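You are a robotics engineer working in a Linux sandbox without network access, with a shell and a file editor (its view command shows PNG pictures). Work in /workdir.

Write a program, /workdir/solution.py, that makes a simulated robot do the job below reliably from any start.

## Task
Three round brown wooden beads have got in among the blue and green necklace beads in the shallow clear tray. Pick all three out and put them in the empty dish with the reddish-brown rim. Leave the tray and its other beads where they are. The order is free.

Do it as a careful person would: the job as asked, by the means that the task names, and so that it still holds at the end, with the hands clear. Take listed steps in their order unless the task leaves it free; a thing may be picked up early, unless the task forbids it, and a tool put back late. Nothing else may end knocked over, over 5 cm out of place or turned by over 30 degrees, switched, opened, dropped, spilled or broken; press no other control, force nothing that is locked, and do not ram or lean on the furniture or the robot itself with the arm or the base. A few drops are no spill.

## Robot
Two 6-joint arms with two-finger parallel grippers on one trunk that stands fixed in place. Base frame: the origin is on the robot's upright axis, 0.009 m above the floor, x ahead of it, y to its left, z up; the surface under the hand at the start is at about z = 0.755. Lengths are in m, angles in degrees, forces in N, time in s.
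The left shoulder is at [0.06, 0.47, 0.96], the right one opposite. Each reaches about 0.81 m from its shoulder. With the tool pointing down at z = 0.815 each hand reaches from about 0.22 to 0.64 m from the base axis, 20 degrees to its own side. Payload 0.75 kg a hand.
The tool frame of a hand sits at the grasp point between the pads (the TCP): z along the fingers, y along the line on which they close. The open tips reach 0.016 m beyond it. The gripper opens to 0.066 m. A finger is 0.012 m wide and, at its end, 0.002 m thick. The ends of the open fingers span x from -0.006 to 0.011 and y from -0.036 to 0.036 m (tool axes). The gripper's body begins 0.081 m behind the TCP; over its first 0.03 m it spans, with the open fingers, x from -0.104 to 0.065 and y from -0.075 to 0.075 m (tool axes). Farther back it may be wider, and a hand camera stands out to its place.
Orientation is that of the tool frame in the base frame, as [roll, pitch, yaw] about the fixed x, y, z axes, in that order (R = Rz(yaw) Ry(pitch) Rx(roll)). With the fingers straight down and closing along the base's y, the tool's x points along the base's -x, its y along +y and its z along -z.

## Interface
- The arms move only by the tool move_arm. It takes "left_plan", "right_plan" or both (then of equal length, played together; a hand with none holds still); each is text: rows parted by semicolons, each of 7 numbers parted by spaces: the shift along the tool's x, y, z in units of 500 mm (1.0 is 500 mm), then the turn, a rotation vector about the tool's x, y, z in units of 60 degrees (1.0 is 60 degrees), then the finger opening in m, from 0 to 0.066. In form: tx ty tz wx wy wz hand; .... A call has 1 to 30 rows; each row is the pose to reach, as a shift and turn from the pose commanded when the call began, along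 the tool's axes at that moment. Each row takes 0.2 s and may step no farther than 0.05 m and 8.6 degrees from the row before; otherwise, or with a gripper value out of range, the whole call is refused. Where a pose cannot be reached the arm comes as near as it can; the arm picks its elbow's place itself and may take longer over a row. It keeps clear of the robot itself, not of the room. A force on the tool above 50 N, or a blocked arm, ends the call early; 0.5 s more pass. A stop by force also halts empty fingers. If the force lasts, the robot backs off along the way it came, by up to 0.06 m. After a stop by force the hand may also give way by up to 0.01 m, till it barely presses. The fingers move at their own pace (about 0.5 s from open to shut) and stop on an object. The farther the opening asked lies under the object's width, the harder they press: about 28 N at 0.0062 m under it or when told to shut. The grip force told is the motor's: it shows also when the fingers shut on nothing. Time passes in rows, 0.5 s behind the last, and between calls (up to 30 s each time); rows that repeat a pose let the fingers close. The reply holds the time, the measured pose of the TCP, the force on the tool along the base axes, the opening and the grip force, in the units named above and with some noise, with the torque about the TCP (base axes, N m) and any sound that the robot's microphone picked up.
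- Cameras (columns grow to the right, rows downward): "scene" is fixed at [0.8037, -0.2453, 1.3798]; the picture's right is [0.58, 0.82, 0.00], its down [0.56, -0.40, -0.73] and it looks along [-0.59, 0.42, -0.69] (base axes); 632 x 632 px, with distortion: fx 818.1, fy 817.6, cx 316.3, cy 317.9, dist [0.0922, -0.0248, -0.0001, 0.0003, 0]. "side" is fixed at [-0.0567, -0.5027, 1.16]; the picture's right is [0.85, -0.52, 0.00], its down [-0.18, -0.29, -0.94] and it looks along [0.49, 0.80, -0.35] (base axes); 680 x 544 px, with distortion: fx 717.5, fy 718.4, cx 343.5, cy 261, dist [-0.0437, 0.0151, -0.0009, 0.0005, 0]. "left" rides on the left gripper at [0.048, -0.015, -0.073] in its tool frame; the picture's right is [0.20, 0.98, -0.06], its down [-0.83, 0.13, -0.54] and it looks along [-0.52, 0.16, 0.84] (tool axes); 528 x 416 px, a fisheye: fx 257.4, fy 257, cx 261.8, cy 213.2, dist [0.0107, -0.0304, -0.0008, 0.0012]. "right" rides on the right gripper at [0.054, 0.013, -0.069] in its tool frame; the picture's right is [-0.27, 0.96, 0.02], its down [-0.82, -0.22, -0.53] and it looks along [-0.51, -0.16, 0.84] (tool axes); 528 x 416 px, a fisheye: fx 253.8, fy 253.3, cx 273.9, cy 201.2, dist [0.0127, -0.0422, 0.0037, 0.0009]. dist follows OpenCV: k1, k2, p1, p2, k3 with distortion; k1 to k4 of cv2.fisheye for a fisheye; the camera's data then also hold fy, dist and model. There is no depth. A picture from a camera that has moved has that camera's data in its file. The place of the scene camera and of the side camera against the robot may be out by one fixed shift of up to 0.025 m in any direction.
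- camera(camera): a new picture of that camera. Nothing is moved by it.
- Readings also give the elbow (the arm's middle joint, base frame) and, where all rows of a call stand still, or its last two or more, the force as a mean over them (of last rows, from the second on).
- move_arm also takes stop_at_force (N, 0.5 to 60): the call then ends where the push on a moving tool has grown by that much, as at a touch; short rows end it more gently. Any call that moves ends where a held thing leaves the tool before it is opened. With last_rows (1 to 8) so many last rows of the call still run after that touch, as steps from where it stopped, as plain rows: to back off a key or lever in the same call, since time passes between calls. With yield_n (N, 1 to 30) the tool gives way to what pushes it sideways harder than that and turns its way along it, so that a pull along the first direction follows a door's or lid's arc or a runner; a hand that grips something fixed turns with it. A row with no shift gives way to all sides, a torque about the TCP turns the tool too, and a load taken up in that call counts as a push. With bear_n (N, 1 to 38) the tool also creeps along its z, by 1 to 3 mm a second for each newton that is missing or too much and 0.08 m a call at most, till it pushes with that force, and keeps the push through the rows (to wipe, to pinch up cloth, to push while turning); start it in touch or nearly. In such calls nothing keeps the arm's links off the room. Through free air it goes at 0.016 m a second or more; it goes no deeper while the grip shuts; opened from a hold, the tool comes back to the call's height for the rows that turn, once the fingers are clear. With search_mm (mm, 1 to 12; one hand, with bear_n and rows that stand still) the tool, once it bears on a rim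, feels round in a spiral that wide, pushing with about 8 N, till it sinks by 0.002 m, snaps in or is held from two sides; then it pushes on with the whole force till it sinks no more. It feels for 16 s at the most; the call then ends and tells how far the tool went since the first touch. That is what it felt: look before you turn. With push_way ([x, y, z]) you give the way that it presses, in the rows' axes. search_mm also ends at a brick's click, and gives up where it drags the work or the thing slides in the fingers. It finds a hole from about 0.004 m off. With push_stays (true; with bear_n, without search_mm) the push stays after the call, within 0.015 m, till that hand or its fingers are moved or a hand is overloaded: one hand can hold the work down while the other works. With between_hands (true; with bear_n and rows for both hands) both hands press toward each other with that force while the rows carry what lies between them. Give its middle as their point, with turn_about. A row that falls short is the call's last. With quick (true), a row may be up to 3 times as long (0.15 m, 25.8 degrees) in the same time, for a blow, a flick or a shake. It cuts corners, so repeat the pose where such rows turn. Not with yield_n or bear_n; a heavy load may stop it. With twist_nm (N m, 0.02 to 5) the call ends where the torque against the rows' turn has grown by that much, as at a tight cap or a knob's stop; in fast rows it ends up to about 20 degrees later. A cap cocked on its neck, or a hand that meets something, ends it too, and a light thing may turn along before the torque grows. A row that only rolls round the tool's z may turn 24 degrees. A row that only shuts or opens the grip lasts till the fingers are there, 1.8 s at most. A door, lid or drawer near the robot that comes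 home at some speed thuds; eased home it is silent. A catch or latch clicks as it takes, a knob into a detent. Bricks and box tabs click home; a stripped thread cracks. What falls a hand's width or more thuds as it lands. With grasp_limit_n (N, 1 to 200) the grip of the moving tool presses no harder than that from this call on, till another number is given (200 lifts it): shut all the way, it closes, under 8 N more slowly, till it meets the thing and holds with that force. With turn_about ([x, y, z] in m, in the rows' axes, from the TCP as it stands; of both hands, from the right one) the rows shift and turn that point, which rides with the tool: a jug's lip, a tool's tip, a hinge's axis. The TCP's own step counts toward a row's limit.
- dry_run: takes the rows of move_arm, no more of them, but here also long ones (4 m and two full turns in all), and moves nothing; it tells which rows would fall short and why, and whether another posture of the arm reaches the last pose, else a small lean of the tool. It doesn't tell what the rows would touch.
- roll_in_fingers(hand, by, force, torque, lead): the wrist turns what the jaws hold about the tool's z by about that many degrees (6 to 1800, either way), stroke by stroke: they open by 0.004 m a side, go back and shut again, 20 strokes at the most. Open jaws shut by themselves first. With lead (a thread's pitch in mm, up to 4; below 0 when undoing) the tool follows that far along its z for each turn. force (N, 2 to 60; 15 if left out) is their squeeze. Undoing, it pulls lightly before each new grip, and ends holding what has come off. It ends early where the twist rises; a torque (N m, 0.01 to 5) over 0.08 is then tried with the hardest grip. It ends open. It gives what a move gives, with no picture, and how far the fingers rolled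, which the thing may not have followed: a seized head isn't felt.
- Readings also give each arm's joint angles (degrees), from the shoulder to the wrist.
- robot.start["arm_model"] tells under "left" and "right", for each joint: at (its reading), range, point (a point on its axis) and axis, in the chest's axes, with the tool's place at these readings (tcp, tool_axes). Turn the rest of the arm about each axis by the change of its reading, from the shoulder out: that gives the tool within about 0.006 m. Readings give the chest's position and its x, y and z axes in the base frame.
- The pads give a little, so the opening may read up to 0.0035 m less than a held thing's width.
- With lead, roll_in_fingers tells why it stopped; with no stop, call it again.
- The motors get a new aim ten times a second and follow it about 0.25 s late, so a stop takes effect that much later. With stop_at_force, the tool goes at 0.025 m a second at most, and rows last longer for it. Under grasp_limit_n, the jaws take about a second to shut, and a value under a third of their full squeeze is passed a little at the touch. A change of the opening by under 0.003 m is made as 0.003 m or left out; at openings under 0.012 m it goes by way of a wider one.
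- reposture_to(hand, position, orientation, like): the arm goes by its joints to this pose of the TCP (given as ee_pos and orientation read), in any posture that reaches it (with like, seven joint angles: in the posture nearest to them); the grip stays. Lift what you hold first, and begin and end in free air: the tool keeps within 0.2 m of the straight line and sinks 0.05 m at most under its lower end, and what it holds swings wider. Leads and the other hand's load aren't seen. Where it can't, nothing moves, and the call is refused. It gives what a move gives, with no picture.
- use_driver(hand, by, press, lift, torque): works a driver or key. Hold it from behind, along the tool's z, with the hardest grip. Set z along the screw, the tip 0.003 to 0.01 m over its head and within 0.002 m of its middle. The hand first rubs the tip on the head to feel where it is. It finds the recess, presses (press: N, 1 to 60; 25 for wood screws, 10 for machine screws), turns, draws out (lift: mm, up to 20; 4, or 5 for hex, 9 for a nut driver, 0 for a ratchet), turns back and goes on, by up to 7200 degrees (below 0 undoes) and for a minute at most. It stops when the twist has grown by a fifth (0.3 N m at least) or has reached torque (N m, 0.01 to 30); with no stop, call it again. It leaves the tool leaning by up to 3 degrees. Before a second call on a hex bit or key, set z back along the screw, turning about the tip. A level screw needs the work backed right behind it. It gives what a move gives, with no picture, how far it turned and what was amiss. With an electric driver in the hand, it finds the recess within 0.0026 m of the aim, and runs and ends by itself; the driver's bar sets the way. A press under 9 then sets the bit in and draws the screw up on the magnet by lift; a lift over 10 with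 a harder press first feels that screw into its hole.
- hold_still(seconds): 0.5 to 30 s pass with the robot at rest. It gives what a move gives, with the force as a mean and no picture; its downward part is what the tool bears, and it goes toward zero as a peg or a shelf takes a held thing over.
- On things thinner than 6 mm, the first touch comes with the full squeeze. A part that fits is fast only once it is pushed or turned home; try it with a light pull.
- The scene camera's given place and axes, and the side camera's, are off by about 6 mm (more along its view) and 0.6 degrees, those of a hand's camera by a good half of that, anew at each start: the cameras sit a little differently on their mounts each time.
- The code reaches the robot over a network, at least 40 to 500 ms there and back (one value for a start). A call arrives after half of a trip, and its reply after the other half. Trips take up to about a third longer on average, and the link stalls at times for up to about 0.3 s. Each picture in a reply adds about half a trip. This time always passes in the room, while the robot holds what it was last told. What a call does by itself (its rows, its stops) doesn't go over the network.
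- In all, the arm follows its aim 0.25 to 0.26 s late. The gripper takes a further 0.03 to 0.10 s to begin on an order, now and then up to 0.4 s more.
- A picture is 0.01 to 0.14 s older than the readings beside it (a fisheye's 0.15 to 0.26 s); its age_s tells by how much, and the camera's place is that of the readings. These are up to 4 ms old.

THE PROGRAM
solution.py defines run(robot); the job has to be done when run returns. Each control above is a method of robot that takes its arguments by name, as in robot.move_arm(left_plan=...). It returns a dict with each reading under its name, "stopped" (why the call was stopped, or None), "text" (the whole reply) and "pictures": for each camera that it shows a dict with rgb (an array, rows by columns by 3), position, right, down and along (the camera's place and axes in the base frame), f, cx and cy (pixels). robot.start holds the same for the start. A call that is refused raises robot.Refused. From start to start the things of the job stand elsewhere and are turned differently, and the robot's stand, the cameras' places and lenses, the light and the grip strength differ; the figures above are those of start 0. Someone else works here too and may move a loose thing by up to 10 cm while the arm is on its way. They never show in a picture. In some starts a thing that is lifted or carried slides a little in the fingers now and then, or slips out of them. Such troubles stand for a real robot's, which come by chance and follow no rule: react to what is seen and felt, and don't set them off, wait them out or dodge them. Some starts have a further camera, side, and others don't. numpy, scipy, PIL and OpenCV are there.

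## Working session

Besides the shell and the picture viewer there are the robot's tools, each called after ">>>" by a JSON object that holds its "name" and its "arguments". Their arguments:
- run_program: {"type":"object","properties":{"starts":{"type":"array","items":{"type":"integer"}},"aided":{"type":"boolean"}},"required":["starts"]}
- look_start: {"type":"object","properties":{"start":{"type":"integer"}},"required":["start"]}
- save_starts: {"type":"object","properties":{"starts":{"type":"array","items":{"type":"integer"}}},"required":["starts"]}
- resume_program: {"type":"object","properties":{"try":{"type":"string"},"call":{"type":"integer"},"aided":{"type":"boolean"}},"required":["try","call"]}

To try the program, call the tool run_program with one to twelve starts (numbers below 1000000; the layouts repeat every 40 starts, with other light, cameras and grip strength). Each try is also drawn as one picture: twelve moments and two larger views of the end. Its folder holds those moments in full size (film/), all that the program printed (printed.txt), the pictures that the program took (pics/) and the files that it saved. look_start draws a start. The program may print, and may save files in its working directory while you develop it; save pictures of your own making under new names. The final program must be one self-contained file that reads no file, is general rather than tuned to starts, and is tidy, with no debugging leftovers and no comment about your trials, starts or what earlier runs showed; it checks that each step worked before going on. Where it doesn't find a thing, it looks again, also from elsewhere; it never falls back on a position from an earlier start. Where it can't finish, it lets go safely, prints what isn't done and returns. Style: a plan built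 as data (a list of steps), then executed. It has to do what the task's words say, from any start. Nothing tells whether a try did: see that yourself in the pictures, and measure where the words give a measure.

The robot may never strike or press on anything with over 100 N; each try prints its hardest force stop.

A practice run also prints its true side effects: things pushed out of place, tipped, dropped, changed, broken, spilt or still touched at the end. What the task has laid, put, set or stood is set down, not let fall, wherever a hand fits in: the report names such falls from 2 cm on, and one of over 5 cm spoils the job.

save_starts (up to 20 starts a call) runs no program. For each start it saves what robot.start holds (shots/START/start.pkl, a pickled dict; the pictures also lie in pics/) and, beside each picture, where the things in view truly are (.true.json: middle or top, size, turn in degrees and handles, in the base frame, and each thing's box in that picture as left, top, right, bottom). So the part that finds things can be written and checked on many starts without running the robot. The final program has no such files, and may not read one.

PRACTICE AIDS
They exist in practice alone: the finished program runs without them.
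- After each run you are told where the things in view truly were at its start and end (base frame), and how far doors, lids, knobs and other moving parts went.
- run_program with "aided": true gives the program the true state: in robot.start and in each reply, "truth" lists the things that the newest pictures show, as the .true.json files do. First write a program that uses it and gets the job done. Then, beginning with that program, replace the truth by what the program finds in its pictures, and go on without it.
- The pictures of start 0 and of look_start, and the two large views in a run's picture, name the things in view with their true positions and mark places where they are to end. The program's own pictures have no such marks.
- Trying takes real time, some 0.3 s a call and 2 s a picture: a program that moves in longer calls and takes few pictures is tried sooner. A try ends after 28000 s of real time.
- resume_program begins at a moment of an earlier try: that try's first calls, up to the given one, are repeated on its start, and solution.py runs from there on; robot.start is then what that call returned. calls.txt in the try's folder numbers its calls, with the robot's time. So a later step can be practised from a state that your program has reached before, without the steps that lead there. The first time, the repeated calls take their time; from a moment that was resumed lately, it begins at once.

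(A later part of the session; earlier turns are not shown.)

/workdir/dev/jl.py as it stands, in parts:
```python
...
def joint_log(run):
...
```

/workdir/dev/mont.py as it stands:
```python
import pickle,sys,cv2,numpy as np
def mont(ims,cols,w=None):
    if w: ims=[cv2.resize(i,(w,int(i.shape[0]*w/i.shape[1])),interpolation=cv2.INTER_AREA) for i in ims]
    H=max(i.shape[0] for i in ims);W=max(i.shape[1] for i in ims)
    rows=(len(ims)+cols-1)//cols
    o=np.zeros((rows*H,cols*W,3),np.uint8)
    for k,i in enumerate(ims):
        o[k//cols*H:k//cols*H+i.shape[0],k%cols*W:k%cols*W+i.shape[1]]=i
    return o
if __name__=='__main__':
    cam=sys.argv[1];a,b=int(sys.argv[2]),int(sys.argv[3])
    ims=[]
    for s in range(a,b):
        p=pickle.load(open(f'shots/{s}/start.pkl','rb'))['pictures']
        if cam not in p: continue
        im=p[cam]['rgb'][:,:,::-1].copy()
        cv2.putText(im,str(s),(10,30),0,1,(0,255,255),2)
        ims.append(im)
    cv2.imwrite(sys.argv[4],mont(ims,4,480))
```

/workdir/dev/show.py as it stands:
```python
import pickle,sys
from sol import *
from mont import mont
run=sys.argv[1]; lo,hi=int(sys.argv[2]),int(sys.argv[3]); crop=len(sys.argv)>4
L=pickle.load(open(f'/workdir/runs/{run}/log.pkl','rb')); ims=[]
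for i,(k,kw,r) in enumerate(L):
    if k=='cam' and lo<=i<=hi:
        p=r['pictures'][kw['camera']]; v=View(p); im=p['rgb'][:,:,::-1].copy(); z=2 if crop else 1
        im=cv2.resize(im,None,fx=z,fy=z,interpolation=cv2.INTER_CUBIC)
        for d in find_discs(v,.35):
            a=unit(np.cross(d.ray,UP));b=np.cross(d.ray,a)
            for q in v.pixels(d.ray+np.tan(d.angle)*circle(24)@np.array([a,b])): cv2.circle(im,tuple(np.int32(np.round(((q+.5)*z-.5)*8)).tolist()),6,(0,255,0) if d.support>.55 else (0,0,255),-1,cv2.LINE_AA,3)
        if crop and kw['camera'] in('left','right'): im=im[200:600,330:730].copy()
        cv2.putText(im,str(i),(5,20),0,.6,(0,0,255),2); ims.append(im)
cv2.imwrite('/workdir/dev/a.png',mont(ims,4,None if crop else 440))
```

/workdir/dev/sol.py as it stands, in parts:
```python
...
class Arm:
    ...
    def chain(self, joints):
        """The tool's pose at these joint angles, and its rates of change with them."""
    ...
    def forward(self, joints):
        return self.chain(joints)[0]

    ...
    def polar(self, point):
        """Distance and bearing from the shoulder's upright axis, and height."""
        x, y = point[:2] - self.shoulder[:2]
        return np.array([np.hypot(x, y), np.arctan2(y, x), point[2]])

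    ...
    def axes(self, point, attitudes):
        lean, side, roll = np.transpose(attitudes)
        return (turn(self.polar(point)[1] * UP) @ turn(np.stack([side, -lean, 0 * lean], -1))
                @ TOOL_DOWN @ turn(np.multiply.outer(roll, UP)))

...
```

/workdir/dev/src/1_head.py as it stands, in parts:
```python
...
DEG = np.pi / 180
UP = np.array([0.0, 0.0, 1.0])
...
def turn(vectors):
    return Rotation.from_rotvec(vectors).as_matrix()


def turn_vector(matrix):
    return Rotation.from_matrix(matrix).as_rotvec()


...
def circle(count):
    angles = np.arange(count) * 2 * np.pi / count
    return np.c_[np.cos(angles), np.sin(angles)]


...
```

```bash
cd /workdir/runs/007_start7; grep -v "^ring\|^nearby\|^sightings\|^ \[\|^== \(back\|choose\|survey\|let\|lift\|grip\)" printed.txt | sed 's/np.float64//g; s/array//g' | cut -c1-170 | head -150
```

```text
== locate
group [0.7376 0.2752 0.832 ] dish Ring(middle=([0.486, 0.06 , 0.847]), radius=(0.057199999999999994), score=0.6204317212104797)
arm left [(0.38), (11.01)]
== calibrate
finger fits [[-0.2161 -0.2159  1.8116  2.0603 -3.6676 -3.0616]
fit [[0.7224 0.2539 0.8056]
== inspect the dish
dish [0.4769 0.0664 0.8199] scatter 0.19
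in dish Ring(middle=([0.4769, 0.0664, 0.8199]), radius=(0.05655868154683016), score=0.9856189489364624) []
fit [[0.7224 0.2537 0.8051]
tray score 0.62 small 17
grasp cost 1.82 [ 28.   6. -30.] [2. 0. 0.] open 24.6
grasp cost 1.26 [ 24.  -6. -10.] [2. 0. 0.] open 24.6
grasp cost 1.13 [ 40.   6. -10.] [0. 0. 0.] open 27.0
room [1.9, 0.8, 1000.0]
== close in
    sight [-0.1 -0.  -0.1]     sight [-0.5  0.1 -0.9] standoff 0.03 miss [-0.   0.2  0.8] att [ 0.7 -0.2  0.3] [-1  1 -1 -1  1  1]
    sight [-0.1  0.  -0.3] standoff 0.015 miss [-0.3 -0.1 -1.1] att [-0.4  0.   0.1] [-1  1 -1  1  1 -1]
    sight [-0.1  0.2 -0.4] standoff 0.007 miss [-0.2 -0.4  0.1] att [-0.4  0.2 -0.1] [-1  1 -1  1  1 -1]
close in: the bead is no longer where it was
fit [[0.7225 0.2537 0.8047]
tray score 0.63 small 18
grasp cost 1.95 [28. -6. 10.] [2. 0. 0.] open 24.6
grasp cost 1.44 [ 24.  -6. -10.] [2. 0. 0.] open 24.6
grasp cost 0.99 [ 40.   6. -10.] [0. 0. 0.] open 27.0
room [1.9, 1.2, 1000.0]
== close in
    sight [0.1 0.  0.2]     sight [-0.4  0.2 -0.8] standoff 0.03 miss [0.5 1.7 2.3] att [ 0.6 -0.1 -0.1] [ 1  1 -1 -1  1  1]
    sight [-0.3 -0.  -0.7] standoff 0.015 miss [ 0.3 -0.8  0.1] att [-0.1  0.   0.2] [-1  1 -1  1  1 -1]
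close in: the bead is no longer where it was
fit [[0.7228 0.2537 0.8051]
tray score 0.62 small 17
grasp cost 1.66 [28. -6. 10.] [2. 0. 0.] open 24.5
grasp cost 1.16 [ 24.  -6. -10.] [2. 0. 0.] open 22.3
grasp cost 0.91 [ 40.   6. -10.] [0. 0. 0.] open 26.9
room [2.1, 1.3, 1000.0]
== close in
    sight [-0.   0.2 -0.1]     sight [-0.5  0.  -0.9] standoff 0.03 miss [3.9 0.  2.7] att [0.2 1.4 0. ] [ 1  1 -1 -1 -1  1]
    sight [-0.1  0.1 -0.1] standoff 0.03 miss [ 0.3 -0.  -0.8] att [0.3 1.  0.1] [ 1  1 -1 -1 -1  1]
    sight [-0.1 -0.2 -0.3] standoff 0.015 miss [-2.4  1.4 -0.2] att [-0.1 -0.6 -0.1] [-1  1 -1  1  1 -1]
    sight [-1.   0.8 -2.5] standoff 0.015 miss [ 0.2  0.3 -2. ] att [-0.2 -0.3 -0.1] [-1  1 -1  1  1 -1]
    sight [ 0.9 -0.8  2.3] standoff 0.007 miss [ 0.  -0.7  2. ] att [-0.4 -0.  -0. ] [-1  1 -1  1  1 -1]
close in: the bead is no longer where it was
fit [[0.7223 0.2539 0.8052]
tray score 0.59 small 15
grasp cost 1.26 [28. -6. 10.] [2. 0. 0.] open 24.5
grasp cost 1.29 [ 24.  12. -20.] [2. 0. 0.] open 26.9
grasp cost 0.94 [ 40.   6. -10.] [0. 0. 0.] open 26.9
room [1.8, 1.4, 1000.0]
== close in
    sight [0.1 0.6 0.1]     sight [-0.5 -0.4 -1.1] standoff 0.03 miss [-1.7 -0.5 -2.6] att [ 0.6 -0.2 -0. ] [ 1  1 -1 -1  1 -1]
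    sight [-0.1  0.1 -0.2] standoff 0.015 miss [-1.   2.2  0.9] att [-0.1 -0.2  0.2] [-1  1 -1  1  1 -1]
    sight [ 0.  -0.1  0.1] standoff 0.015 miss [-0.   0.6  0.7] att [ 0.1 -0.1  0.1] [-1  1 -1  1  1 -1]
close in: the bead is no longer where it was
fit [[0.7222 0.2538 0.8055]
tray score 0.62 small 17
grasp cost 1.60 [28. -6. 10.] [2. 0. 0.] open 24.5
grasp cost 1.20 [ 24.  -6. -10.] [2. 0. 0.] open 22.3
grasp cost 0.93 [ 40.   6. -10.] [0. 0. 0.] open 26.9
room [1.9, 1.3, 1000.0]
== close in
    sight [-0.2  0.  -0.4]     sight [-0.2  0.2 -0.5] standoff 0.03 miss [0.2 2.7 1.6] att [-0.1  0.6  0.1] [ 1  1 -1 -1 -1  1]
    sight [-0.2  0.  -0.4] standoff 0.015 miss [ 0.7 -0.8 -0.4] att [-0.   0.1  0.2] [-1  1 -1  1  1 -1]
close in: the bead is no longer where it was
fit [[0.7234 0.2532 0.8044]
survey: the pictures of the beads do not agree
== locate
group [0.7297 0.2734 0.828 ] dish Ring(middle=([0.492, 0.074, 0.831]), radius=(0.058399999999999994), score=0.6247613430023193)
arm left [(0.14), (11.0)]
== inspect the dish
dish [0.4769 0.0662 0.8191] scatter 0.10
in dish Ring(middle=([0.4769, 0.0662, 0.8191]), radius=(0.05684968732549693), score=0.9676142334938049) []
fit [[0.7222 0.2539 0.8054]
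tray score 0.61 small 17
grasp cost 1.42 [28. -6. 10.] [2. 0. 0.] open 24.5
grasp cost 1.25 [ 24.  12. -20.] [2. 0. 0.] open 26.9
grasp cost 0.82 [ 40.   6. -10.] [0. 0. 0.] open 26.9
room [1.8, 1.8, 1000.0]
== close in
    sight [-0.3  0.3 -0.6]     sight [-0.3 -0.2 -0.5] standoff 0.03 miss [2.4 1.6 0.2] att [-0.2  1.  -0.2] [-1  1 -1 -1 -1 -1]
    sight [-0.3  0.2 -0.8] standoff 0.015 miss [-1.8 -2.  -1.2] att [ 0.7 -0.2 -0. ] [-1  1 -1 -1  1 -1]
    sight [ 0.2 -0.3  0.5] standoff 0.015 miss [ 0.6 -0.7  0.5] att [ 0.2 -0.2  0.3] [-1  1 -1  1  1 -1]
    sight [-0.2  0.3 -0.5] standoff 0.007 miss [-0.7  1.6  1.2] att [-0.3 -0.1  0. ] [-1  1 -1  1  1 -1]
close in: the bead is no longer where it was
fit [[0.7225 0.2537 0.8055]
tray score 0.57 small 18
grasp cost 1.20 [ 28.   6. -30.] [2. 0. 0.] open 24.4
grasp cost 1.19 [ 24.  -6. -10.] [2. 0. 0.] open 22.2
grasp cost 0.85 [ 40.   6. -10.] [0. 0. 0.] open 26.8
room [1.9, 1.6, 1000.0]
== close in
    sight [0.1 0.5 0.1]     sight [-0.5 -0.2 -1. ] standoff 0.03 miss [-0.8 -0.2  0. ] att [-0.1  1.2  0.1] [ 1  1 -1 -1 -1  1]
    sight [-0.2  0.2 -0.6] standoff 0.015 miss [-2.7 -1.8 -0.5] att [ 1.4 -0.2 -0.1] [ 1  1 -1 -1  1 -1]
    sight [ 0.1 -0.2  0.2] standoff 0.015 miss [ 0.2  1.8 -1.3] att [-0.3 -0.3  0.4] [-1  1 -1  1  1 -1]
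    sight [-0.1  0.4 -0.2] standoff 0.015 miss [-1.9  0.6 -2.8] att [-0.1 -0.4  0.1] [-1  1 -1  1  1 -1]
    sight [ 0.  -0.3  0.1] standoff 0.015 miss [ 1.3 -0.9  1.3] att [ 0.3 -0.8 -0.3] [-1  1 -1  1  1 -1]
    sight [0. 0. 0.] standoff 0.015 miss [0.9 0.5 1.3] att [-0.1 -1.   0.1] [-1  1 -1  1  1 -1]
close in: the bead is no longer where it was
fit [[0.7221 0.254  0.8054]
tray score 0.61 small 18
grasp cost 1.35 [ 28.  12. -30.] [2. 0. 0.] open 24.5
grasp cost 1.13 [ 24.  -6. -10.] [2. 0. 0.] open 22.3
grasp cost 0.77 [ 40.   6. -20.] [2. 0. 0.] open 26.9
room [2.3, 2.0, 1000.0]
== close in
    sight [-0.3 -0.  -0.5]     sight [-0.2  0.5 -0.4] standoff 0.03 miss [3.5 1.  1.8] att [-0.5  0.9 -0.2] [-1  1 -1 -1 -1 -1]
    sight [ 0.1 -0.2  0.2] standoff 0.03 miss [3.9 0.3 0.2] att [-0.4  1.3  0.2] [-1  1 -1 -1 -1  1]
    sight [-0.2 -0.3 -0.4] standoff 0.03 miss [-5.3 -1.4 -1.8] att [ 0.1 -1.1  0.2] [-1  1 -1  1  1 -1]
    sight [-0.1  0.1 -0.1] standoff 0.03 miss [-2.1 -1.3 -1.4] att [ 0.2 -0.7  0.1] [-1  1 -1  1  1 -1]
    sight [-0.1 -0.3 -0.3] standoff 0.015 miss [0.  2.4 1.1] att [-0.6  0.1 -0.2] [-1  1 -1  1  1 -1]
    sight [0.1 0.4 0.1] standoff 0.015 miss [0.9 0.1 0. ] att [-0.2 -0.1  0.2] [-1  1 -1  1  1  1]
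    sight [-0.1 -0.1 -0.2] standoff 0.007 miss [ 0.7 -1.8  0.6] att [-0.   0.1 -0.1] [-1  1 -1  1  1 -1]
    sight [ 0.1 -0.   0.2] standoff 0.007 miss [ 0.9 -2.  -0.9] att [ 0.1  0.1 -0. ] [-1  1 -1  1  1 -1]
close in: the bead is no longer where it was
fit [[0.7223 0.2539 0.8053]
tray score 0.62 small 16
grasp cost 1.41 [ 28.   6. -30.] [2. 0. 0.] open 24.6
grasp cost 1.18 [ 24.  -6. -10.] [2. 0. 0.] open 22.4
grasp cost 0.90 [ 40.   6. -20.] [2. 0. 0.] open 27.0
room [2.3, 1.4, 1000.0]
== close in
    sight [-0.3 -0.1 -0.5]     sight [-0.2  0.3 -0.3] standoff 0.03 miss [-0.4  0.2  0.5] att [0.6 0.  0.6] [ 1  1 -1 -1  1  1]
    sight [-0.2 -0.4 -0.5] standoff 0.015 miss [-1.3  0.8 -0.4] att [-0.3 -0.2 -0.3] [-1  1 -1  1  1 -1]
    sight [0.  0.1 0.1] standoff 0.015 miss [-0.  -0.5 -1.1] att [-0.2 -0.1 -0. ] [-1  1 -1  1  1  1]
    sight [0. 0. 0.] standoff 0.007 miss [ 0.4 -0.7  1.7] att [-0.1 -0.1  0.1] [-1  1 -1  1  1 -1]
    sight [-0.1 -0.  -0.3] standoff 0.0 miss [-0.9 -0.1 -0.5] att [-0.1 -0.1  0.2] [-1  1 -1  1  1 -1]
gap 18.4
held 18.4 == carry
held 18.4 ring Ring(middle=([0.4769, 0.0662, 0.8191]), radius=(0.05659999999999997), score=0.677948534488678)
== lower
held 18.4   lower 4.4
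held 18.4   lower 3.1
held 18.4   lower 2.3
held 18.4   lower 2.0
== confirm
dish [0.4767 0.0666 0.8202] scatter 0.15
in dish Ring(middle=([0.4767, 0.0666, 0.8202]), radius=(0.056563206274559616), score=0.9838494658470154) [([0.4881, 0.0838, 0.8087])]
fit [[0.7222 0.2538 0.805 ]
tray score 0.63 small 14
grasp cost 1.35 [ 28.   6. -30.] [2. 0. 0.] open 24.5
grasp cost 1.37 [ 24.  -6. -10.] [2. 0. 0.] open 22.3
room [1.3, 0.8, 2.0]
== close in
    sight [ 0.4 -0.4  0.3]     sight [-0.7  0.  -0.8] standoff 0.03 miss [-1.9  0.  -0.9] att [0.1 0.6 0.2] [ 1  1 -1 -1 -1  1]
    sight [-0.2  0.2 -0.2] standoff 0.015 miss [-0.9  0.6 -0. ] att [ 0.  -0.2  0.1] [-1  1 -1  1  1 -1]
    sight [-0.  -0.2 -0.1] standoff 0.007 miss [-0.  -0.1  0.7] att [-0.  -0.2  0. ] [-1  1 -1  1  1 -1]
    sight [0.  0.  0.1] standoff 0.0 miss [ 0.4 -0.4 -1.4] att [-0.1 -0.1 -0. ] [-1  1 -1  1  1 -1]
    sight [ 0.2 -0.2  0.2] standoff 0.0 miss [-0.1 -1.2 -0.4] att [ 0.1 -0.3  0.1] [-1  1 -1  1  1 -1]
gap 18.4
held 18.4 == carry
```

```bash
cd /workdir/runs/007_start7; grep  "^dish\|lower\|carry\|^held" printed.txt | sed 's/np.float64//g; s/array//g' | cut -c1-130 | tail -28; cd /workdir/dev; python show.py 007_start7 24 41 crop
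```

```text
held 18.4 ring Ring(middle=([0.4769, 0.0662, 0.8191]), radius=(0.05659999999999997), score=0.677948534488678)
== lower
held 18.4   lower 4.4
held 18.4   lower 3.1
held 18.4   lower 2.3
held 18.4   lower 2.0
dish [0.4767 0.0666 0.8202] scatter 0.15
held 18.4 == carry
held 18.0 ring Ring(middle=([0.4767, 0.0666, 0.8202]), radius=(0.05569999999999997), score=0.6159073710441589)
== lower
held 18.0   lower 5.4
held 18.0   lower 4.5
held 18.0   lower 0.8
held 18.0   lower -0.6
held 18.0   lower -2.6
held 18.0   lower -2.6
held 18.0   lower -2.7
dish [0.4772 0.0656 0.8202] scatter 0.00
held 18.4 == carry
held 18.2 ring Ring(middle=([0.4532, 0.0551, 0.8202]), radius=(0.05569999999999997), score=0.49155640602111816)
held 18.2 ring Ring(middle=([0.4532, 0.0536, 0.8202]), radius=(0.05569999999999997), score=0.5766512155532837)
== lower
held 18.2   lower 3.2
held 18.2   lower 4.9
held 18.2   lower 0.4
held 18.0   lower 0.1
held 18.0   lower -0.0
dish [0.4538 0.0535 0.8194] scatter 0.68
```

View /workdir/dev/a.png

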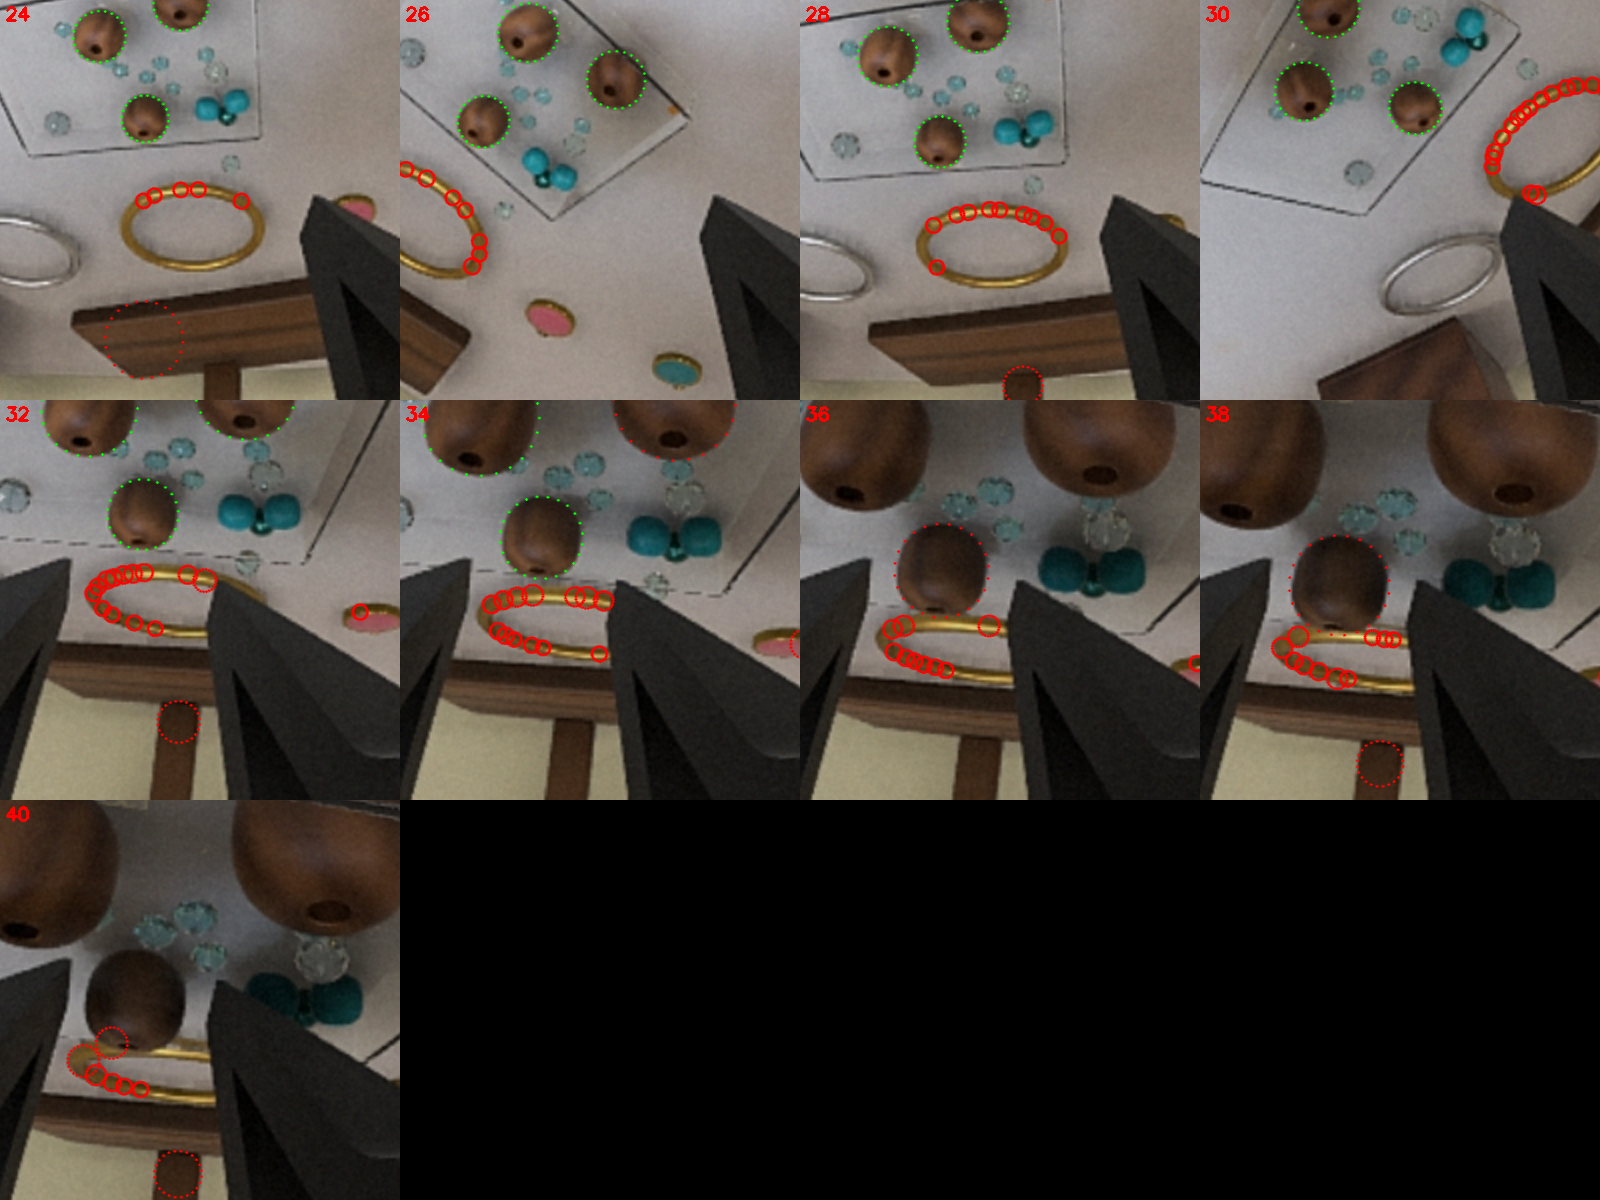

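```bash
cd /workdir/dev; cat > t_j3.py <<'EOF'
from jl import *
np.set_printoptions(formatter={'float':lambda v:'%6.1f'%v},linewidth=250)
o=joint_log(sys.argv[1])
for p,c in zip(o,o[1:]):
    if c['gap']>0: continue
    a=c['arm']
    print('%3d'%c['i'],'t%.0f n%2d'%(c['t'],len(c['aims'])),'pos',a.forward(c['q']).place*1e3,'dq',(c['q']-p['q'])[:5]/DEG,'lead',(c['aim']-c['q'])[1:5]/DEG,'F',c['f'])
    if len(c['aims'])>14: print('      aim z',np.array([a.forward(x).place[2] for x in c['aims']][::2])*1e3)
EOF
python t_j3.py 007_start7; ls ../runs/007_start7/film; grep "in dish" ../runs/007_start7/printed.txt | cut -c100-300
```

```text
234 t392 n 2 pos [ 765.1  266.1  836.0] dq [  -0.0   -0.0   -1.7   -0.2    1.2] lead [   0.8   -1.1    0.2   -0.3] F [ -28.0    9.5    4.1]
235 t394 n 7 pos [ 765.6  265.7  859.7] dq [   0.0   -0.6   -3.4    0.7    4.0] lead [  -2.5    0.9   -0.1   -1.7] F [ -13.2    4.3   -5.0]
236 t396 n 7 pos [ 760.6  268.4  853.0] dq [  -1.9   -1.6    3.5    9.0   -0.8] lead [  -3.6    1.3    0.3   -1.3] F [  12.9   -4.2   -6.9]
237 t401 n24 pos [ 492.6   77.6  871.1] dq [  26.2  -14.1   15.0    0.3   37.0] lead [  -2.4    0.1    0.1   -0.3] F [  21.2  -18.7   -2.0]
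      aim z [ 892.6  892.8  893.2  893.6  894.1  894.5  894.8  895.0  895.0  895.0  895.0  895.0]
239 t404 n 8 pos [ 492.5   77.9  832.7] dq [   0.1    2.8    2.0   -0.4   -3.7] lead [   0.4   -0.8   -0.1    0.1] F [   7.4   -6.2    5.0]
240 t405 n 5 pos [ 492.4   78.2  829.9] dq [  -0.0    0.3   -0.1    0.0   -0.0] lead [   0.2   -0.6   -0.1   -0.2] F [  -4.1    3.4    4.0]
241 t407 n 5 pos [ 492.8   77.7  828.7] dq [   0.0    0.0    0.1   -0.0   -0.4] lead [   0.3   -0.5   -0.1   -0.1] F [   2.2   -1.5    4.5]
242 t408 n 5 pos [ 493.2   77.2  827.9] dq [   0.0    0.1   -0.1   -0.0   -0.1] lead [   0.3   -0.2   -0.1   -0.3] F [   4.4   -3.9    6.2]
243 t410 n 5 pos [ 493.9   77.1  827.6] dq [  -0.0   -0.1    0.3   -0.0   -0.5] lead [   0.6   -0.4   -0.1   -0.2] F [   9.5   -8.6   10.4]
244 t411 n 1 pos [ 493.3   77.4  827.7] dq [   0.0    0.1   -0.3    0.0    0.5] lead [   0.2   -0.5   -0.1    0.0] F [ -10.6    8.7    3.9]
271 t458 n 2 pos [ 724.8  255.4  822.5] dq [  -0.0    0.3   -0.1    0.2   -0.2] lead [  -0.4   -0.9   -0.0    0.0] F [  -6.8    2.9    2.0]
272 t460 n 7 pos [ 728.2  254.3  866.0] dq [  -0.0   -1.5   -4.8    0.4    4.6] lead [  -2.2    1.2   -0.2   -1.4] F [  13.8   -5.4   -0.8]
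273 t462 n 5 pos [ 719.3  257.4  852.5] dq [  -1.6   -5.8   13.8    6.3   -7.6] lead [  -2.7    0.4    0.5   -0.9] F [  36.8  -13.4   -2.2]
274 t467 n24 pos [ 471.8   53.2  866.9] dq [  27.3   -6.2    4.0    0.9   31.1] lead [  -2.7    0.5    0.1   -0.8] F [  19.0  -18.4   -1.2]
      aim z [ 883.9  884.3  885.0  886.0  887.2  888.4  889.5  890.5  891.3  891.8  892.1  892.1]
276 t470 n 8 pos [ 471.9   52.5  835.8] dq [   0.3    0.5    5.1   -0.7   -6.2] lead [   0.2   -0.3    0.1   -0.3] F [   7.0   -6.0    5.0]
277 t472 n 5 pos [ 470.6   52.3  832.0] dq [   0.1    0.2    0.4   -0.0   -0.4] lead [   0.1   -0.5    0.1   -0.3] F [   7.8   -6.9    5.0]
278 t473 n 5 pos [ 471.2   51.9  831.1] dq [  -0.0    0.1    0.1   -0.0   -0.3] lead [   0.2   -0.3    0.1   -0.3] F [   4.0   -4.1    5.7]
279 t475 n 5 pos [ 470.6   52.6  827.4] dq [  -0.0    0.0    0.7    0.0   -0.6] lead [   0.4   -0.8    0.1   -0.1] F [   7.2   -6.9    5.0]
280 t476 n 5 pos [ 470.8   52.3  826.0] dq [   0.0    0.1    0.1   -0.0   -0.3] lead [   0.4   -0.8    0.1   -0.1] F [   3.8   -3.7    4.7]
281 t478 n 5 pos [ 470.7   52.5  824.0] dq [  -0.0    0.0    0.3   -0.0   -0.3] lead [   0.5   -0.9    0.1   -0.1] F [   3.0   -3.4    6.1]
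282 t480 n 5 pos [ 471.2   52.0  824.0] dq [  -0.0    0.0    0.0    0.1   -0.2] lead [   0.7   -0.7   -0.0   -0.2] F [  -0.3    0.3    6.4]
283 t481 n 5 pos [ 471.8   51.4  824.0] dq [   0.0    0.1   -0.1   -0.0   -0.2] lead [   0.8   -0.4   -0.0   -0.4] F [  -5.8    6.7    8.4]
284 t482 n 1 pos [ 471.4   51.8  824.0] dq [   0.0   -0.1    0.1   -0.1    0.0] lead [   0.5   -0.9    0.1    0.2] F [ -18.3   19.8    3.2]
321 t538 n 2 pos [ 716.1  287.2  825.3] dq [  -0.0    0.1   -0.1   -0.0   -0.6] lead [  -0.6   -0.0   -0.0   -0.3] F [  15.5   -3.9    4.8]
322 t540 n 7 pos [ 716.7  289.5  852.0] dq [  -0.1   -1.9   -1.2   -0.5    2.6] lead [  -2.2   -1.0   -0.2    0.1] F [  14.1   -4.0   -4.7]
323 t542 n 6 pos [ 713.8  286.7  874.9] dq [   2.3   -1.5   -1.5   -7.7    2.9] lead [  -2.3    0.1   -0.1   -0.9] F [  -7.0    2.8   -7.1]
324 t548 n24 pos [ 493.8   40.7  856.5] dq [  29.0    0.3   -0.7    0.2   21.0] lead [   0.2   -1.5    0.1    0.2] F [ -23.7   24.4   -2.0]
      aim z [ 902.9  901.3  901.9  900.7  899.3  894.6  877.1  864.6  863.6  862.9  862.5  862.5]
326 t550 n 5 pos [ 477.6   33.8  868.6] dq [   1.7   -1.7    1.0   -0.5    1.7] lead [  -2.3   -0.8    0.1    0.4] F [  24.8  -25.5   -0.9]
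328 t552 n 8 pos [ 476.9   33.3  836.0] dq [  -0.1    6.2   -6.2    0.7    2.6] lead [   1.1   -3.3    0.2    1.1] F [ -19.9   20.4   -0.6]
329 t554 n 5 pos [ 475.8   34.3  829.6] dq [   0.0   -0.2    1.6   -0.1   -1.0] lead [   1.7   -5.2    0.2    2.2] F [ -16.3   16.3   -0.9]
330 t556 n 5 pos [ 476.8   33.0  831.4] dq [   0.0    1.4   -3.1   -0.0    1.6] lead [   0.7   -2.3    0.2    0.5] F [  -9.2    9.7    0.9]
331 t557 n 5 pos [ 477.2   33.2  826.8] dq [  -0.0    0.4    0.1    0.0   -0.4] lead [   0.7   -2.7    0.2    0.9] F [  13.3  -14.2    6.0]
332 t559 n 5 pos [ 477.7   32.8  826.6] dq [  -0.0    0.3   -0.7   -0.0    0.2] lead [   0.7   -2.4    0.2    0.7] F [  14.8  -15.4    6.9]
333 t561 n 5 pos [ 478.2   32.2  826.5] dq [   0.0    0.1   -0.2   -0.0   -0.1] lead [   1.0   -2.5    0.3    0.8] F [  13.3  -14.2    7.9]
334 t561 n 1 pos [ 477.7   32.7  826.5] dq [   0.0   -0.4    0.9    0.0   -0.3] lead [   0.7   -2.8    0.3    1.2] F [  16.5  -17.8    5.0]
00_0s.png
01_26s.png
02_54s.png
03_88s.png
04_117s.png
05_147s.png
06_186s.png
07_231s.png
08_292s.png
09_382s.png
10_478s.png
11_583s.png
0.9856189489364624) []
0.9676142334938049) []
=0.9838494658470154) [array([0.4881, 0.0838, 0.8087])]
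=0.9820628762245178) [array([0.4888, 0.0829, 0.8086]), array([0.4622, 0.0574, 0.8086])]
0.9721255302429199) [array([0.4216, 0.0586, 0.8075]), array([0.4392, 0.0468, 0.8075]), array([0.4686, 0.0407, 0.8075])]
```

```bash
cd /workdir/dev; cat > t_j4.py <<'EOF'
from jl import *
import matplotlib; matplotlib.use('Agg'); import matplotlib.pyplot as plt
EOF
python t_j4.py 2>&1 | tail -1; cat > plot.py <<'EOF'
import numpy as np,cv2
def scatter(x,y,title,c=None,size=(400,300),xl=None,yl=None):
    W,H=size; im=np.full((H,W,3),255,np.uint8); x=np.asarray(x);y=np.asarray(y)
    xl=xl or np.percentile(x,[.5,99.5]); yl=yl or np.percentile(y,[.5,99.5])
    X=lambda v:int(10+(W-20)*np.clip((v-xl[0])/(xl[1]-xl[0]),0,1)); Y=lambda v:int(H-10-(H-45)*np.clip((v-yl[0])/(yl[1]-yl[0]),0,1))
    cv2.line(im,(X(0),35),(X(0),H),(200,200,200));cv2.line(im,(0,Y(0)),(W,Y(0)),(200,200,200))
    cols=[(0,0,200),(0,150,0),(200,0,0),(0,150,200),(150,0,150),(100,100,0),(0,0,0),(120,120,120)]
    for i in range(len(x)): cv2.circle(im,(X(x[i]),Y(y[i])),2,cols[int(c[i])%8] if c is not None else (0,0,0),-1)
    cv2.putText(im,title,(4,13),0,.45,(0,0,0));cv2.putText(im,'x %.2f..%.2f  y %.2f..%.2f'%(*xl,*yl),(4,29),0,.45,(0,0,0));cv2.rectangle(im,(0,0),(W-1,H-1),(0,0,0))
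    return im
EOF
cat > t_j4.py <<'EOF'
from jl import *
from plot import scatter
from mont import mont
runs=['006_start0','007_start7','007_start21','007_start32']
D=[]
for k,run in enumerate(runs):
    o=[c for c in joint_log(run) if c['h']=='left']
    for p,c in zip(o,o[1:]):
        a=c['arm']; q=c['q']; (pl,ax),Jm=a.chain(q)
        m=c['tq']+np.cross(-0.2*ax[:,2],c['f'])
        D.append(np.r_[k,-Jm.T@np.r_[c['f'],m],(c['q']-p['q'])/DEG,(c['aim']-q)/DEG,q/DEG])
D=np.array(D); np.save('D.npy',D)
ims=[scatter(D[:,7+j],D[:,1+j],f'tau{j} vs dq',D[:,0],xl=(-5,5)) for j in range(6)]+[scatter(D[:,13+j],D[:,1+j],f'tau{j} vs lead',D[:,0]) for j in range(6)]
cv2.imwrite('a.png',mont(ims,3))
EOF
python t_j4.py
```

```text
ModuleNotFoundError: No module named 'matplotlib'
```

View /workdir/dev/a.png

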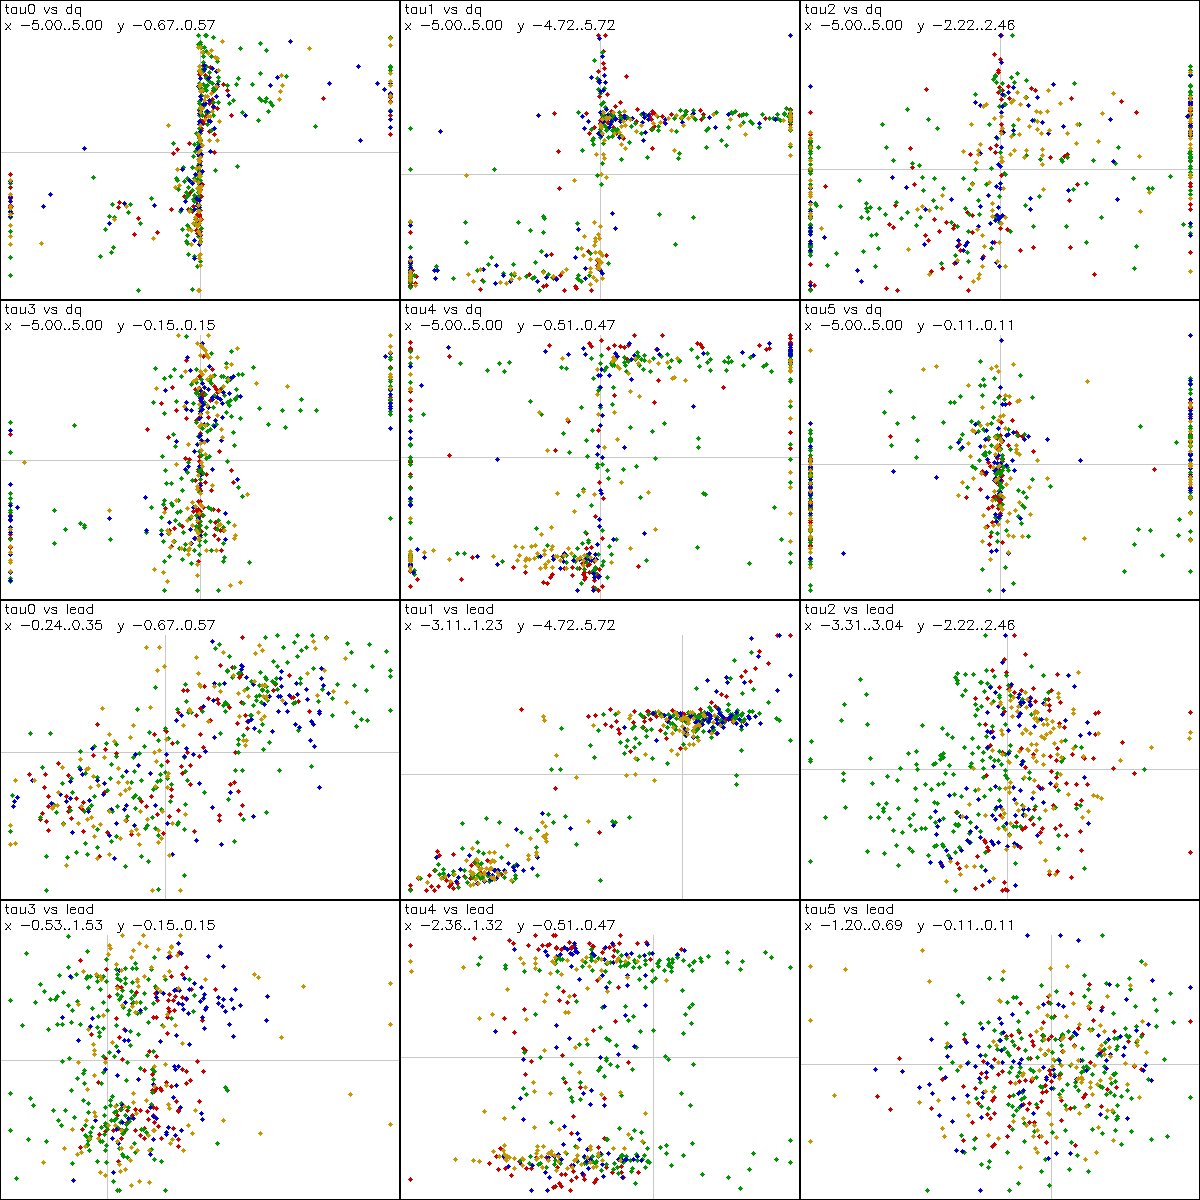

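```bash
cd /workdir/dev; cat > t_j5.py <<'EOF'
from jl import *
from plot import scatter
from mont import mont
np.set_printoptions(formatter={'float':lambda v:'%6.2f'%v},linewidth=250)
runs=['006_start0','007_start7','007_start21','007_start32']
A=[];b=[];info=[]
W=np.r_[[1000]*3,[1/DEG*2]*3]
for k,run in enumerate(runs):
    o=[c for c in joint_log(run) if c['h']=='left']
    for p,c in zip(o,o[1:]):
        a=c['arm']; q=c['q']; (pl,ax),Jm=a.chain(q)
        tau=-Jm.T@np.r_[c['f'],c['tq']+np.cross(-0.2*ax[:,2],c['f'])]
        P=a.forward(c['aim']); d=np.r_[P.place-pl,turn_vector(P.axes@ax.T)]
        Rz=turn(-a.polar(pl)[1]*UP); T=np.zeros((6,6));T[:3,:3]=T[3:,3:]=Rz
        off=np.zeros((6,6*len(runs))); M=np.eye(6); r=pl-a.tool.place; M[:3,3:]=np.cross(np.eye(3),r).T; off[:,6*k:6*k+6]=M
        g=Jm.T@np.r_[UP,np.cross(-0.13*ax[:,2],UP)]
        A.append(W[:,None]*(T@np.c_[Jm*tau*DEG,(Jm*g*DEG)[:,1:5],off])); b.append(W*(T@d))
        P0=a.forward(p['aim']); mv=T@np.r_[P.place-P0.place,turn_vector(P.axes@P0.axes.T)]
        info.append(np.r_[k,c['i'],tau,mv*np.r_[[1000]*3,[1/DEG]*3],q[2]/DEG])
A=np.array(A);b=np.array(b);info=np.array(info)
x=least_squares(lambda x:(A@x-b).ravel(),np.zeros(A.shape[2]),jac=lambda x:A.reshape(-1,A.shape[2]).copy(),loss='soft_l1',f_scale=.5).x
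print('compliance deg/Nm',x[:6],'grav',x[6:10]); print((x[10:].reshape(-1,6))*np.r_[[1000]*3,[1/DEG]*3])
R=(b-A@x)/np.r_[1,1,1,2,2,2]; print('res std',R.std(0),'diff mad',np.median(np.abs(np.diff(R,axis=0)),axis=0))
for i in range(150,190): print(info[i,:2].astype(int),'mv',info[i,8:14],'res',R[i],'tau',info[i,2:7],'el %.0f'%info[i,14])
ims=[scatter(np.arange(len(R)),R[:,j],f'res{j} vs index',info[:,0],size=(600,250)) for j in range(6)]
cv2.imwrite('a.png',mont(ims,2))
EOF
python t_j5.py
```

```text
compliance deg/Nm [  0.36   0.34   0.17   0.28   0.01   1.29] grav [  2.55   0.86   5.59   1.77]
[[ -0.59   0.22  -7.53   0.09   0.45   0.07]
 [  1.10  -0.73  -5.17   0.03   0.15  -0.03]
 [ -1.10   0.69  -8.62   0.04   0.45   0.13]
 [ -0.50   0.69  -9.17   0.14   0.45   0.03]]
res std [  1.04   0.94   1.58   0.14   0.26   0.21] diff mad [  0.70   0.67   1.23   0.10   0.19   0.17]
[  1 113] mv [  8.83   7.22 -14.22  -0.02   1.19   0.21] res [  0.06   0.78  -1.41   0.32   0.31  -0.03] tau [ -0.12   2.23  -1.16   0.04   0.33] el 38
[  1 115] mv [  4.52  -0.10  -6.25   0.11   0.13  -0.09] res [  0.19   0.46   1.52  -0.03  -0.06  -0.14] tau [  0.06   2.57  -0.64   0.04   0.37] el 34
[  1 117] mv [-46.74 -11.09  80.10  -0.14  -2.26  -0.34] res [ -0.77  -0.41   0.29  -0.39   0.10  -0.09] tau [  0.20  -4.25   1.24  -0.10  -0.40] el 60
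[  1 118] mv [-17.98   6.16  14.24  -0.40  20.98 -10.02] res [  0.92   0.30   0.58   0.04  -0.06  -0.28] tau [ -0.50   2.13   0.08   0.11   0.29] el 25
[  1 120] mv [  3.99   5.76 -25.03 -19.98  -0.20  46.41] res [  0.59  -0.65   1.51  -0.00  -0.02  -0.13] tau [ -0.35  -2.84  -0.14   0.01  -0.45] el 29
[  1 122] mv [  3.80  -9.45  62.63  22.35  -4.16 -45.42] res [  0.44   0.08  -0.46   0.11  -0.13  -0.31] tau [  0.36   0.20  -0.07  -0.07   0.33] el 21
[  1 124] mv [ -8.51   1.18 -89.70  22.66   7.10 -44.81] res [  0.09   0.16   1.31   0.08  -0.05  -0.16] tau [  0.32   1.12   0.04  -0.03   0.36] el 31
[  1 126] mv [ -9.09  -0.12  54.12  -0.14  -2.17   0.29] res [ -0.95   0.46   0.70   0.07   0.35   0.14] tau [  0.28  -4.20   0.29  -0.02  -0.03] el 36
[  1 127] mv [-149.57   4.40 185.22 -14.27  15.98  49.16] res [  0.12  -1.20   0.70  -0.10  -0.10   0.21] tau [ -0.37   1.87  -0.00  -0.08   0.35] el 25
[  1 128] mv [-249.80 150.60 -15.90   1.18   3.38  16.78] res [  0.15   0.49   0.16   0.20   0.45   0.10] tau [ -0.29  -1.96   1.72   0.15   0.29] el 106
[  1 135] mv [416.11 -161.07 -173.33  -2.71  -3.60   1.72] res [  1.12   0.12   0.00  -0.08  -0.08   0.21] tau [  0.41   2.13  -1.01  -0.07   0.40] el 37
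[  1 137] mv [ -3.20 -17.83  38.40  10.27  -0.24 -91.33] res [ -0.71  -0.65   0.52   0.02   0.04  -0.11] tau [  0.23  -3.21  -1.20  -0.06   0.38] el 34
[  1 139] mv [140.82 274.42 -19.14 -18.84 -15.50  71.17] res [  1.02   0.53   0.60  -0.16  -0.44   0.47] tau [ -0.28   2.36  -0.17   0.03  -0.12] el 37
[  1 141] mv [ 14.13  -2.67 -40.62 -21.80  -1.09  44.02] res [  0.24  -0.64   0.40   0.09  -0.31  -0.06] tau [  0.31   2.45  -0.84  -0.03   0.16] el 36
[  1 143] mv [ -3.45  -5.70  17.92  22.66   0.16 -45.09] res [  0.25  -1.07  -0.61  -0.13   0.09  -0.02] tau [  0.24  -4.37   0.21  -0.16  -0.40] el 38
[  1 145] mv [  7.25   0.60  23.07  24.92  -2.58 -43.32] res [ -0.26  -0.23  -0.69  -0.01   0.11  -0.20] tau [  0.32  -4.28   0.10  -0.09  -0.40] el 36
[  1 147] mv [ 23.80  -0.47 -91.21 -30.90 -12.96  49.71] res [  0.31  -0.82  -0.29  -0.26  -0.22  -0.02] tau [  0.26   2.42   1.32  -0.05  -0.17] el 52
[  1 149] mv [ 19.46   4.79  -0.65   0.35  -2.68  -0.03] res [ -0.04   1.87   0.24   0.07  -0.05   0.06] tau [ -0.12   2.46  -1.45   0.04   0.06] el 46
[  1 151] mv [  7.05   3.50 -14.31   0.33   1.34   0.86] res [  0.03   0.23   2.06   0.20  -0.15   0.05] tau [ -0.27   2.48  -1.03   0.13   0.35] el 39
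[  1 153] mv [  0.87  -2.37   1.85  -0.84  -0.16  -0.32] res [ -0.60   0.21   0.36  -0.17  -0.18  -0.16] tau [  0.03   2.46  -1.05   0.10   0.33] el 38
[  1 155] mv [  5.35   0.20  -6.87   0.13  -0.20  -0.35] res [  0.47   0.77  -2.61   0.03  -0.08  -0.03] tau [ -0.26   1.75  -0.62   0.05  -0.32] el 35
[  1 157] mv [  1.02   1.81  -0.47   0.11  -0.03   0.09] res [  0.44   2.11  -1.90   0.14   0.01   0.22] tau [ -0.02   2.12  -0.83   0.04   0.27] el 34
[  1 159] mv [-45.63 -10.42  78.85  -0.15  -2.27  -0.41] res [ -0.31   0.89   0.37  -0.27  -0.28   0.10] tau [  0.33  -4.16   1.34  -0.08  -0.40] el 60
[  1 160] mv [-18.71   7.28  14.41   0.34  21.16  -9.35] res [  1.16   0.08   3.00   0.08  -0.24  -0.28] tau [ -0.37   2.62   0.32   0.08   0.36] el 25
[  1 162] mv [  3.75   3.10 -24.04 -20.24  -0.12  45.75] res [ -0.52  -0.75  -0.43   0.02   0.48   0.07] tau [ -0.50  -1.74  -0.27   0.10  -0.37] el 27
[  1 164] mv [  2.64  -8.35  49.62  21.55  -3.01 -45.38] res [  0.24  -1.59  -3.54   0.05   0.22  -0.04] tau [  0.20  -1.72  -0.74   0.10   0.35] el 21
[  1 166] mv [ -3.84  -0.22 -62.58  22.50   4.86 -44.83] res [  0.20   0.26   0.64   0.03  -0.09  -0.23] tau [  0.24   0.88   0.02   0.11   0.36] el 27
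[  1 168] mv [ 35.79   0.72  14.11 -30.15 -23.81  50.63] res [ -0.65  -0.45   0.48  -0.02  -0.20   0.22] tau [  0.33  -4.03   1.12  -0.04  -0.38] el 52
[  1 170] mv [ 11.55   1.19 -53.52   0.58   1.81   0.17] res [  1.57   0.09  -0.55   0.06   0.03   0.34] tau [  0.52   2.36  -1.54  -0.08   0.09] el 48
[  1 172] mv [  9.20   2.42 -12.11   0.90   1.43   0.55] res [  2.13   1.19   2.26  -0.01  -0.28   0.10] tau [  0.78   2.64  -0.89  -0.06   0.37] el 39
[  1 174] mv [  1.74   1.20   1.99  -1.38  -0.23  -0.49] res [  0.12   0.41  -0.02   0.19  -0.14  -0.14] tau [ -0.21   2.09  -1.04   0.06   0.11] el 36
[  1 176] mv [ -0.78   1.65   0.40   0.35   0.42  -0.12] res [ -0.10   0.97  -1.58   0.22   0.35  -0.20] tau [ -0.21   0.45   0.79  -0.00  -0.18] el 37
[  1 178] mv [ -0.12   0.68   2.89   0.17   0.25   0.04] res [  0.14  -0.74  -2.03   0.02   0.13  -0.27] tau [ -0.40   1.25  -0.38   0.08   0.10] el 36
[  1 180] mv [  0.27  -0.81  -2.10  -0.35   0.05   0.04] res [  1.03   0.32  -2.12   0.18  -0.08  -0.06] tau [ -0.27   1.54   0.09   0.07  -0.28] el 36
[  1 182] mv [  5.10   1.22  -7.78   0.15  -0.61  -0.08] res [  1.34   1.87  -0.69  -0.07  -0.22   0.13] tau [  0.03   2.29  -0.91  -0.07  -0.42] el 33
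[  1 184] mv [-44.79 -10.39  79.51  -0.14  -2.27  -0.35] res [ -0.35  -1.22   1.96  -0.18  -0.23  -0.08] tau [  0.24  -4.13   1.35  -0.07  -0.40] el 59
[  1 185] mv [-20.52   5.36  14.98   0.27  20.97  -9.48] res [  1.43  -0.66   1.39  -0.04  -0.19   0.11] tau [ -0.25   2.38   0.29   0.12   0.36] el 24
[  1 187] mv [  3.42   3.49   3.89 -22.31  -4.65  45.31] res [ -1.78   1.44  -0.83  -0.06   0.04   0.53] tau [ -0.12  -3.91   0.20  -0.04  -0.41] el 35
[  1 189] mv [ -1.50  -6.44  -2.96  23.80   0.89 -44.37] res [ -1.45   0.17  -0.22   0.09   0.26  -0.25] tau [  0.42  -4.13  -0.37   0.10  -0.38] el 37
[  1 191] mv [ -1.13  -0.18   1.23  24.68   0.74 -44.15] res [ -0.26   0.09  -0.57  -0.06   0.28  -0.08] tau [  0.35  -4.24   0.24  -0.11  -0.41] el 38
```

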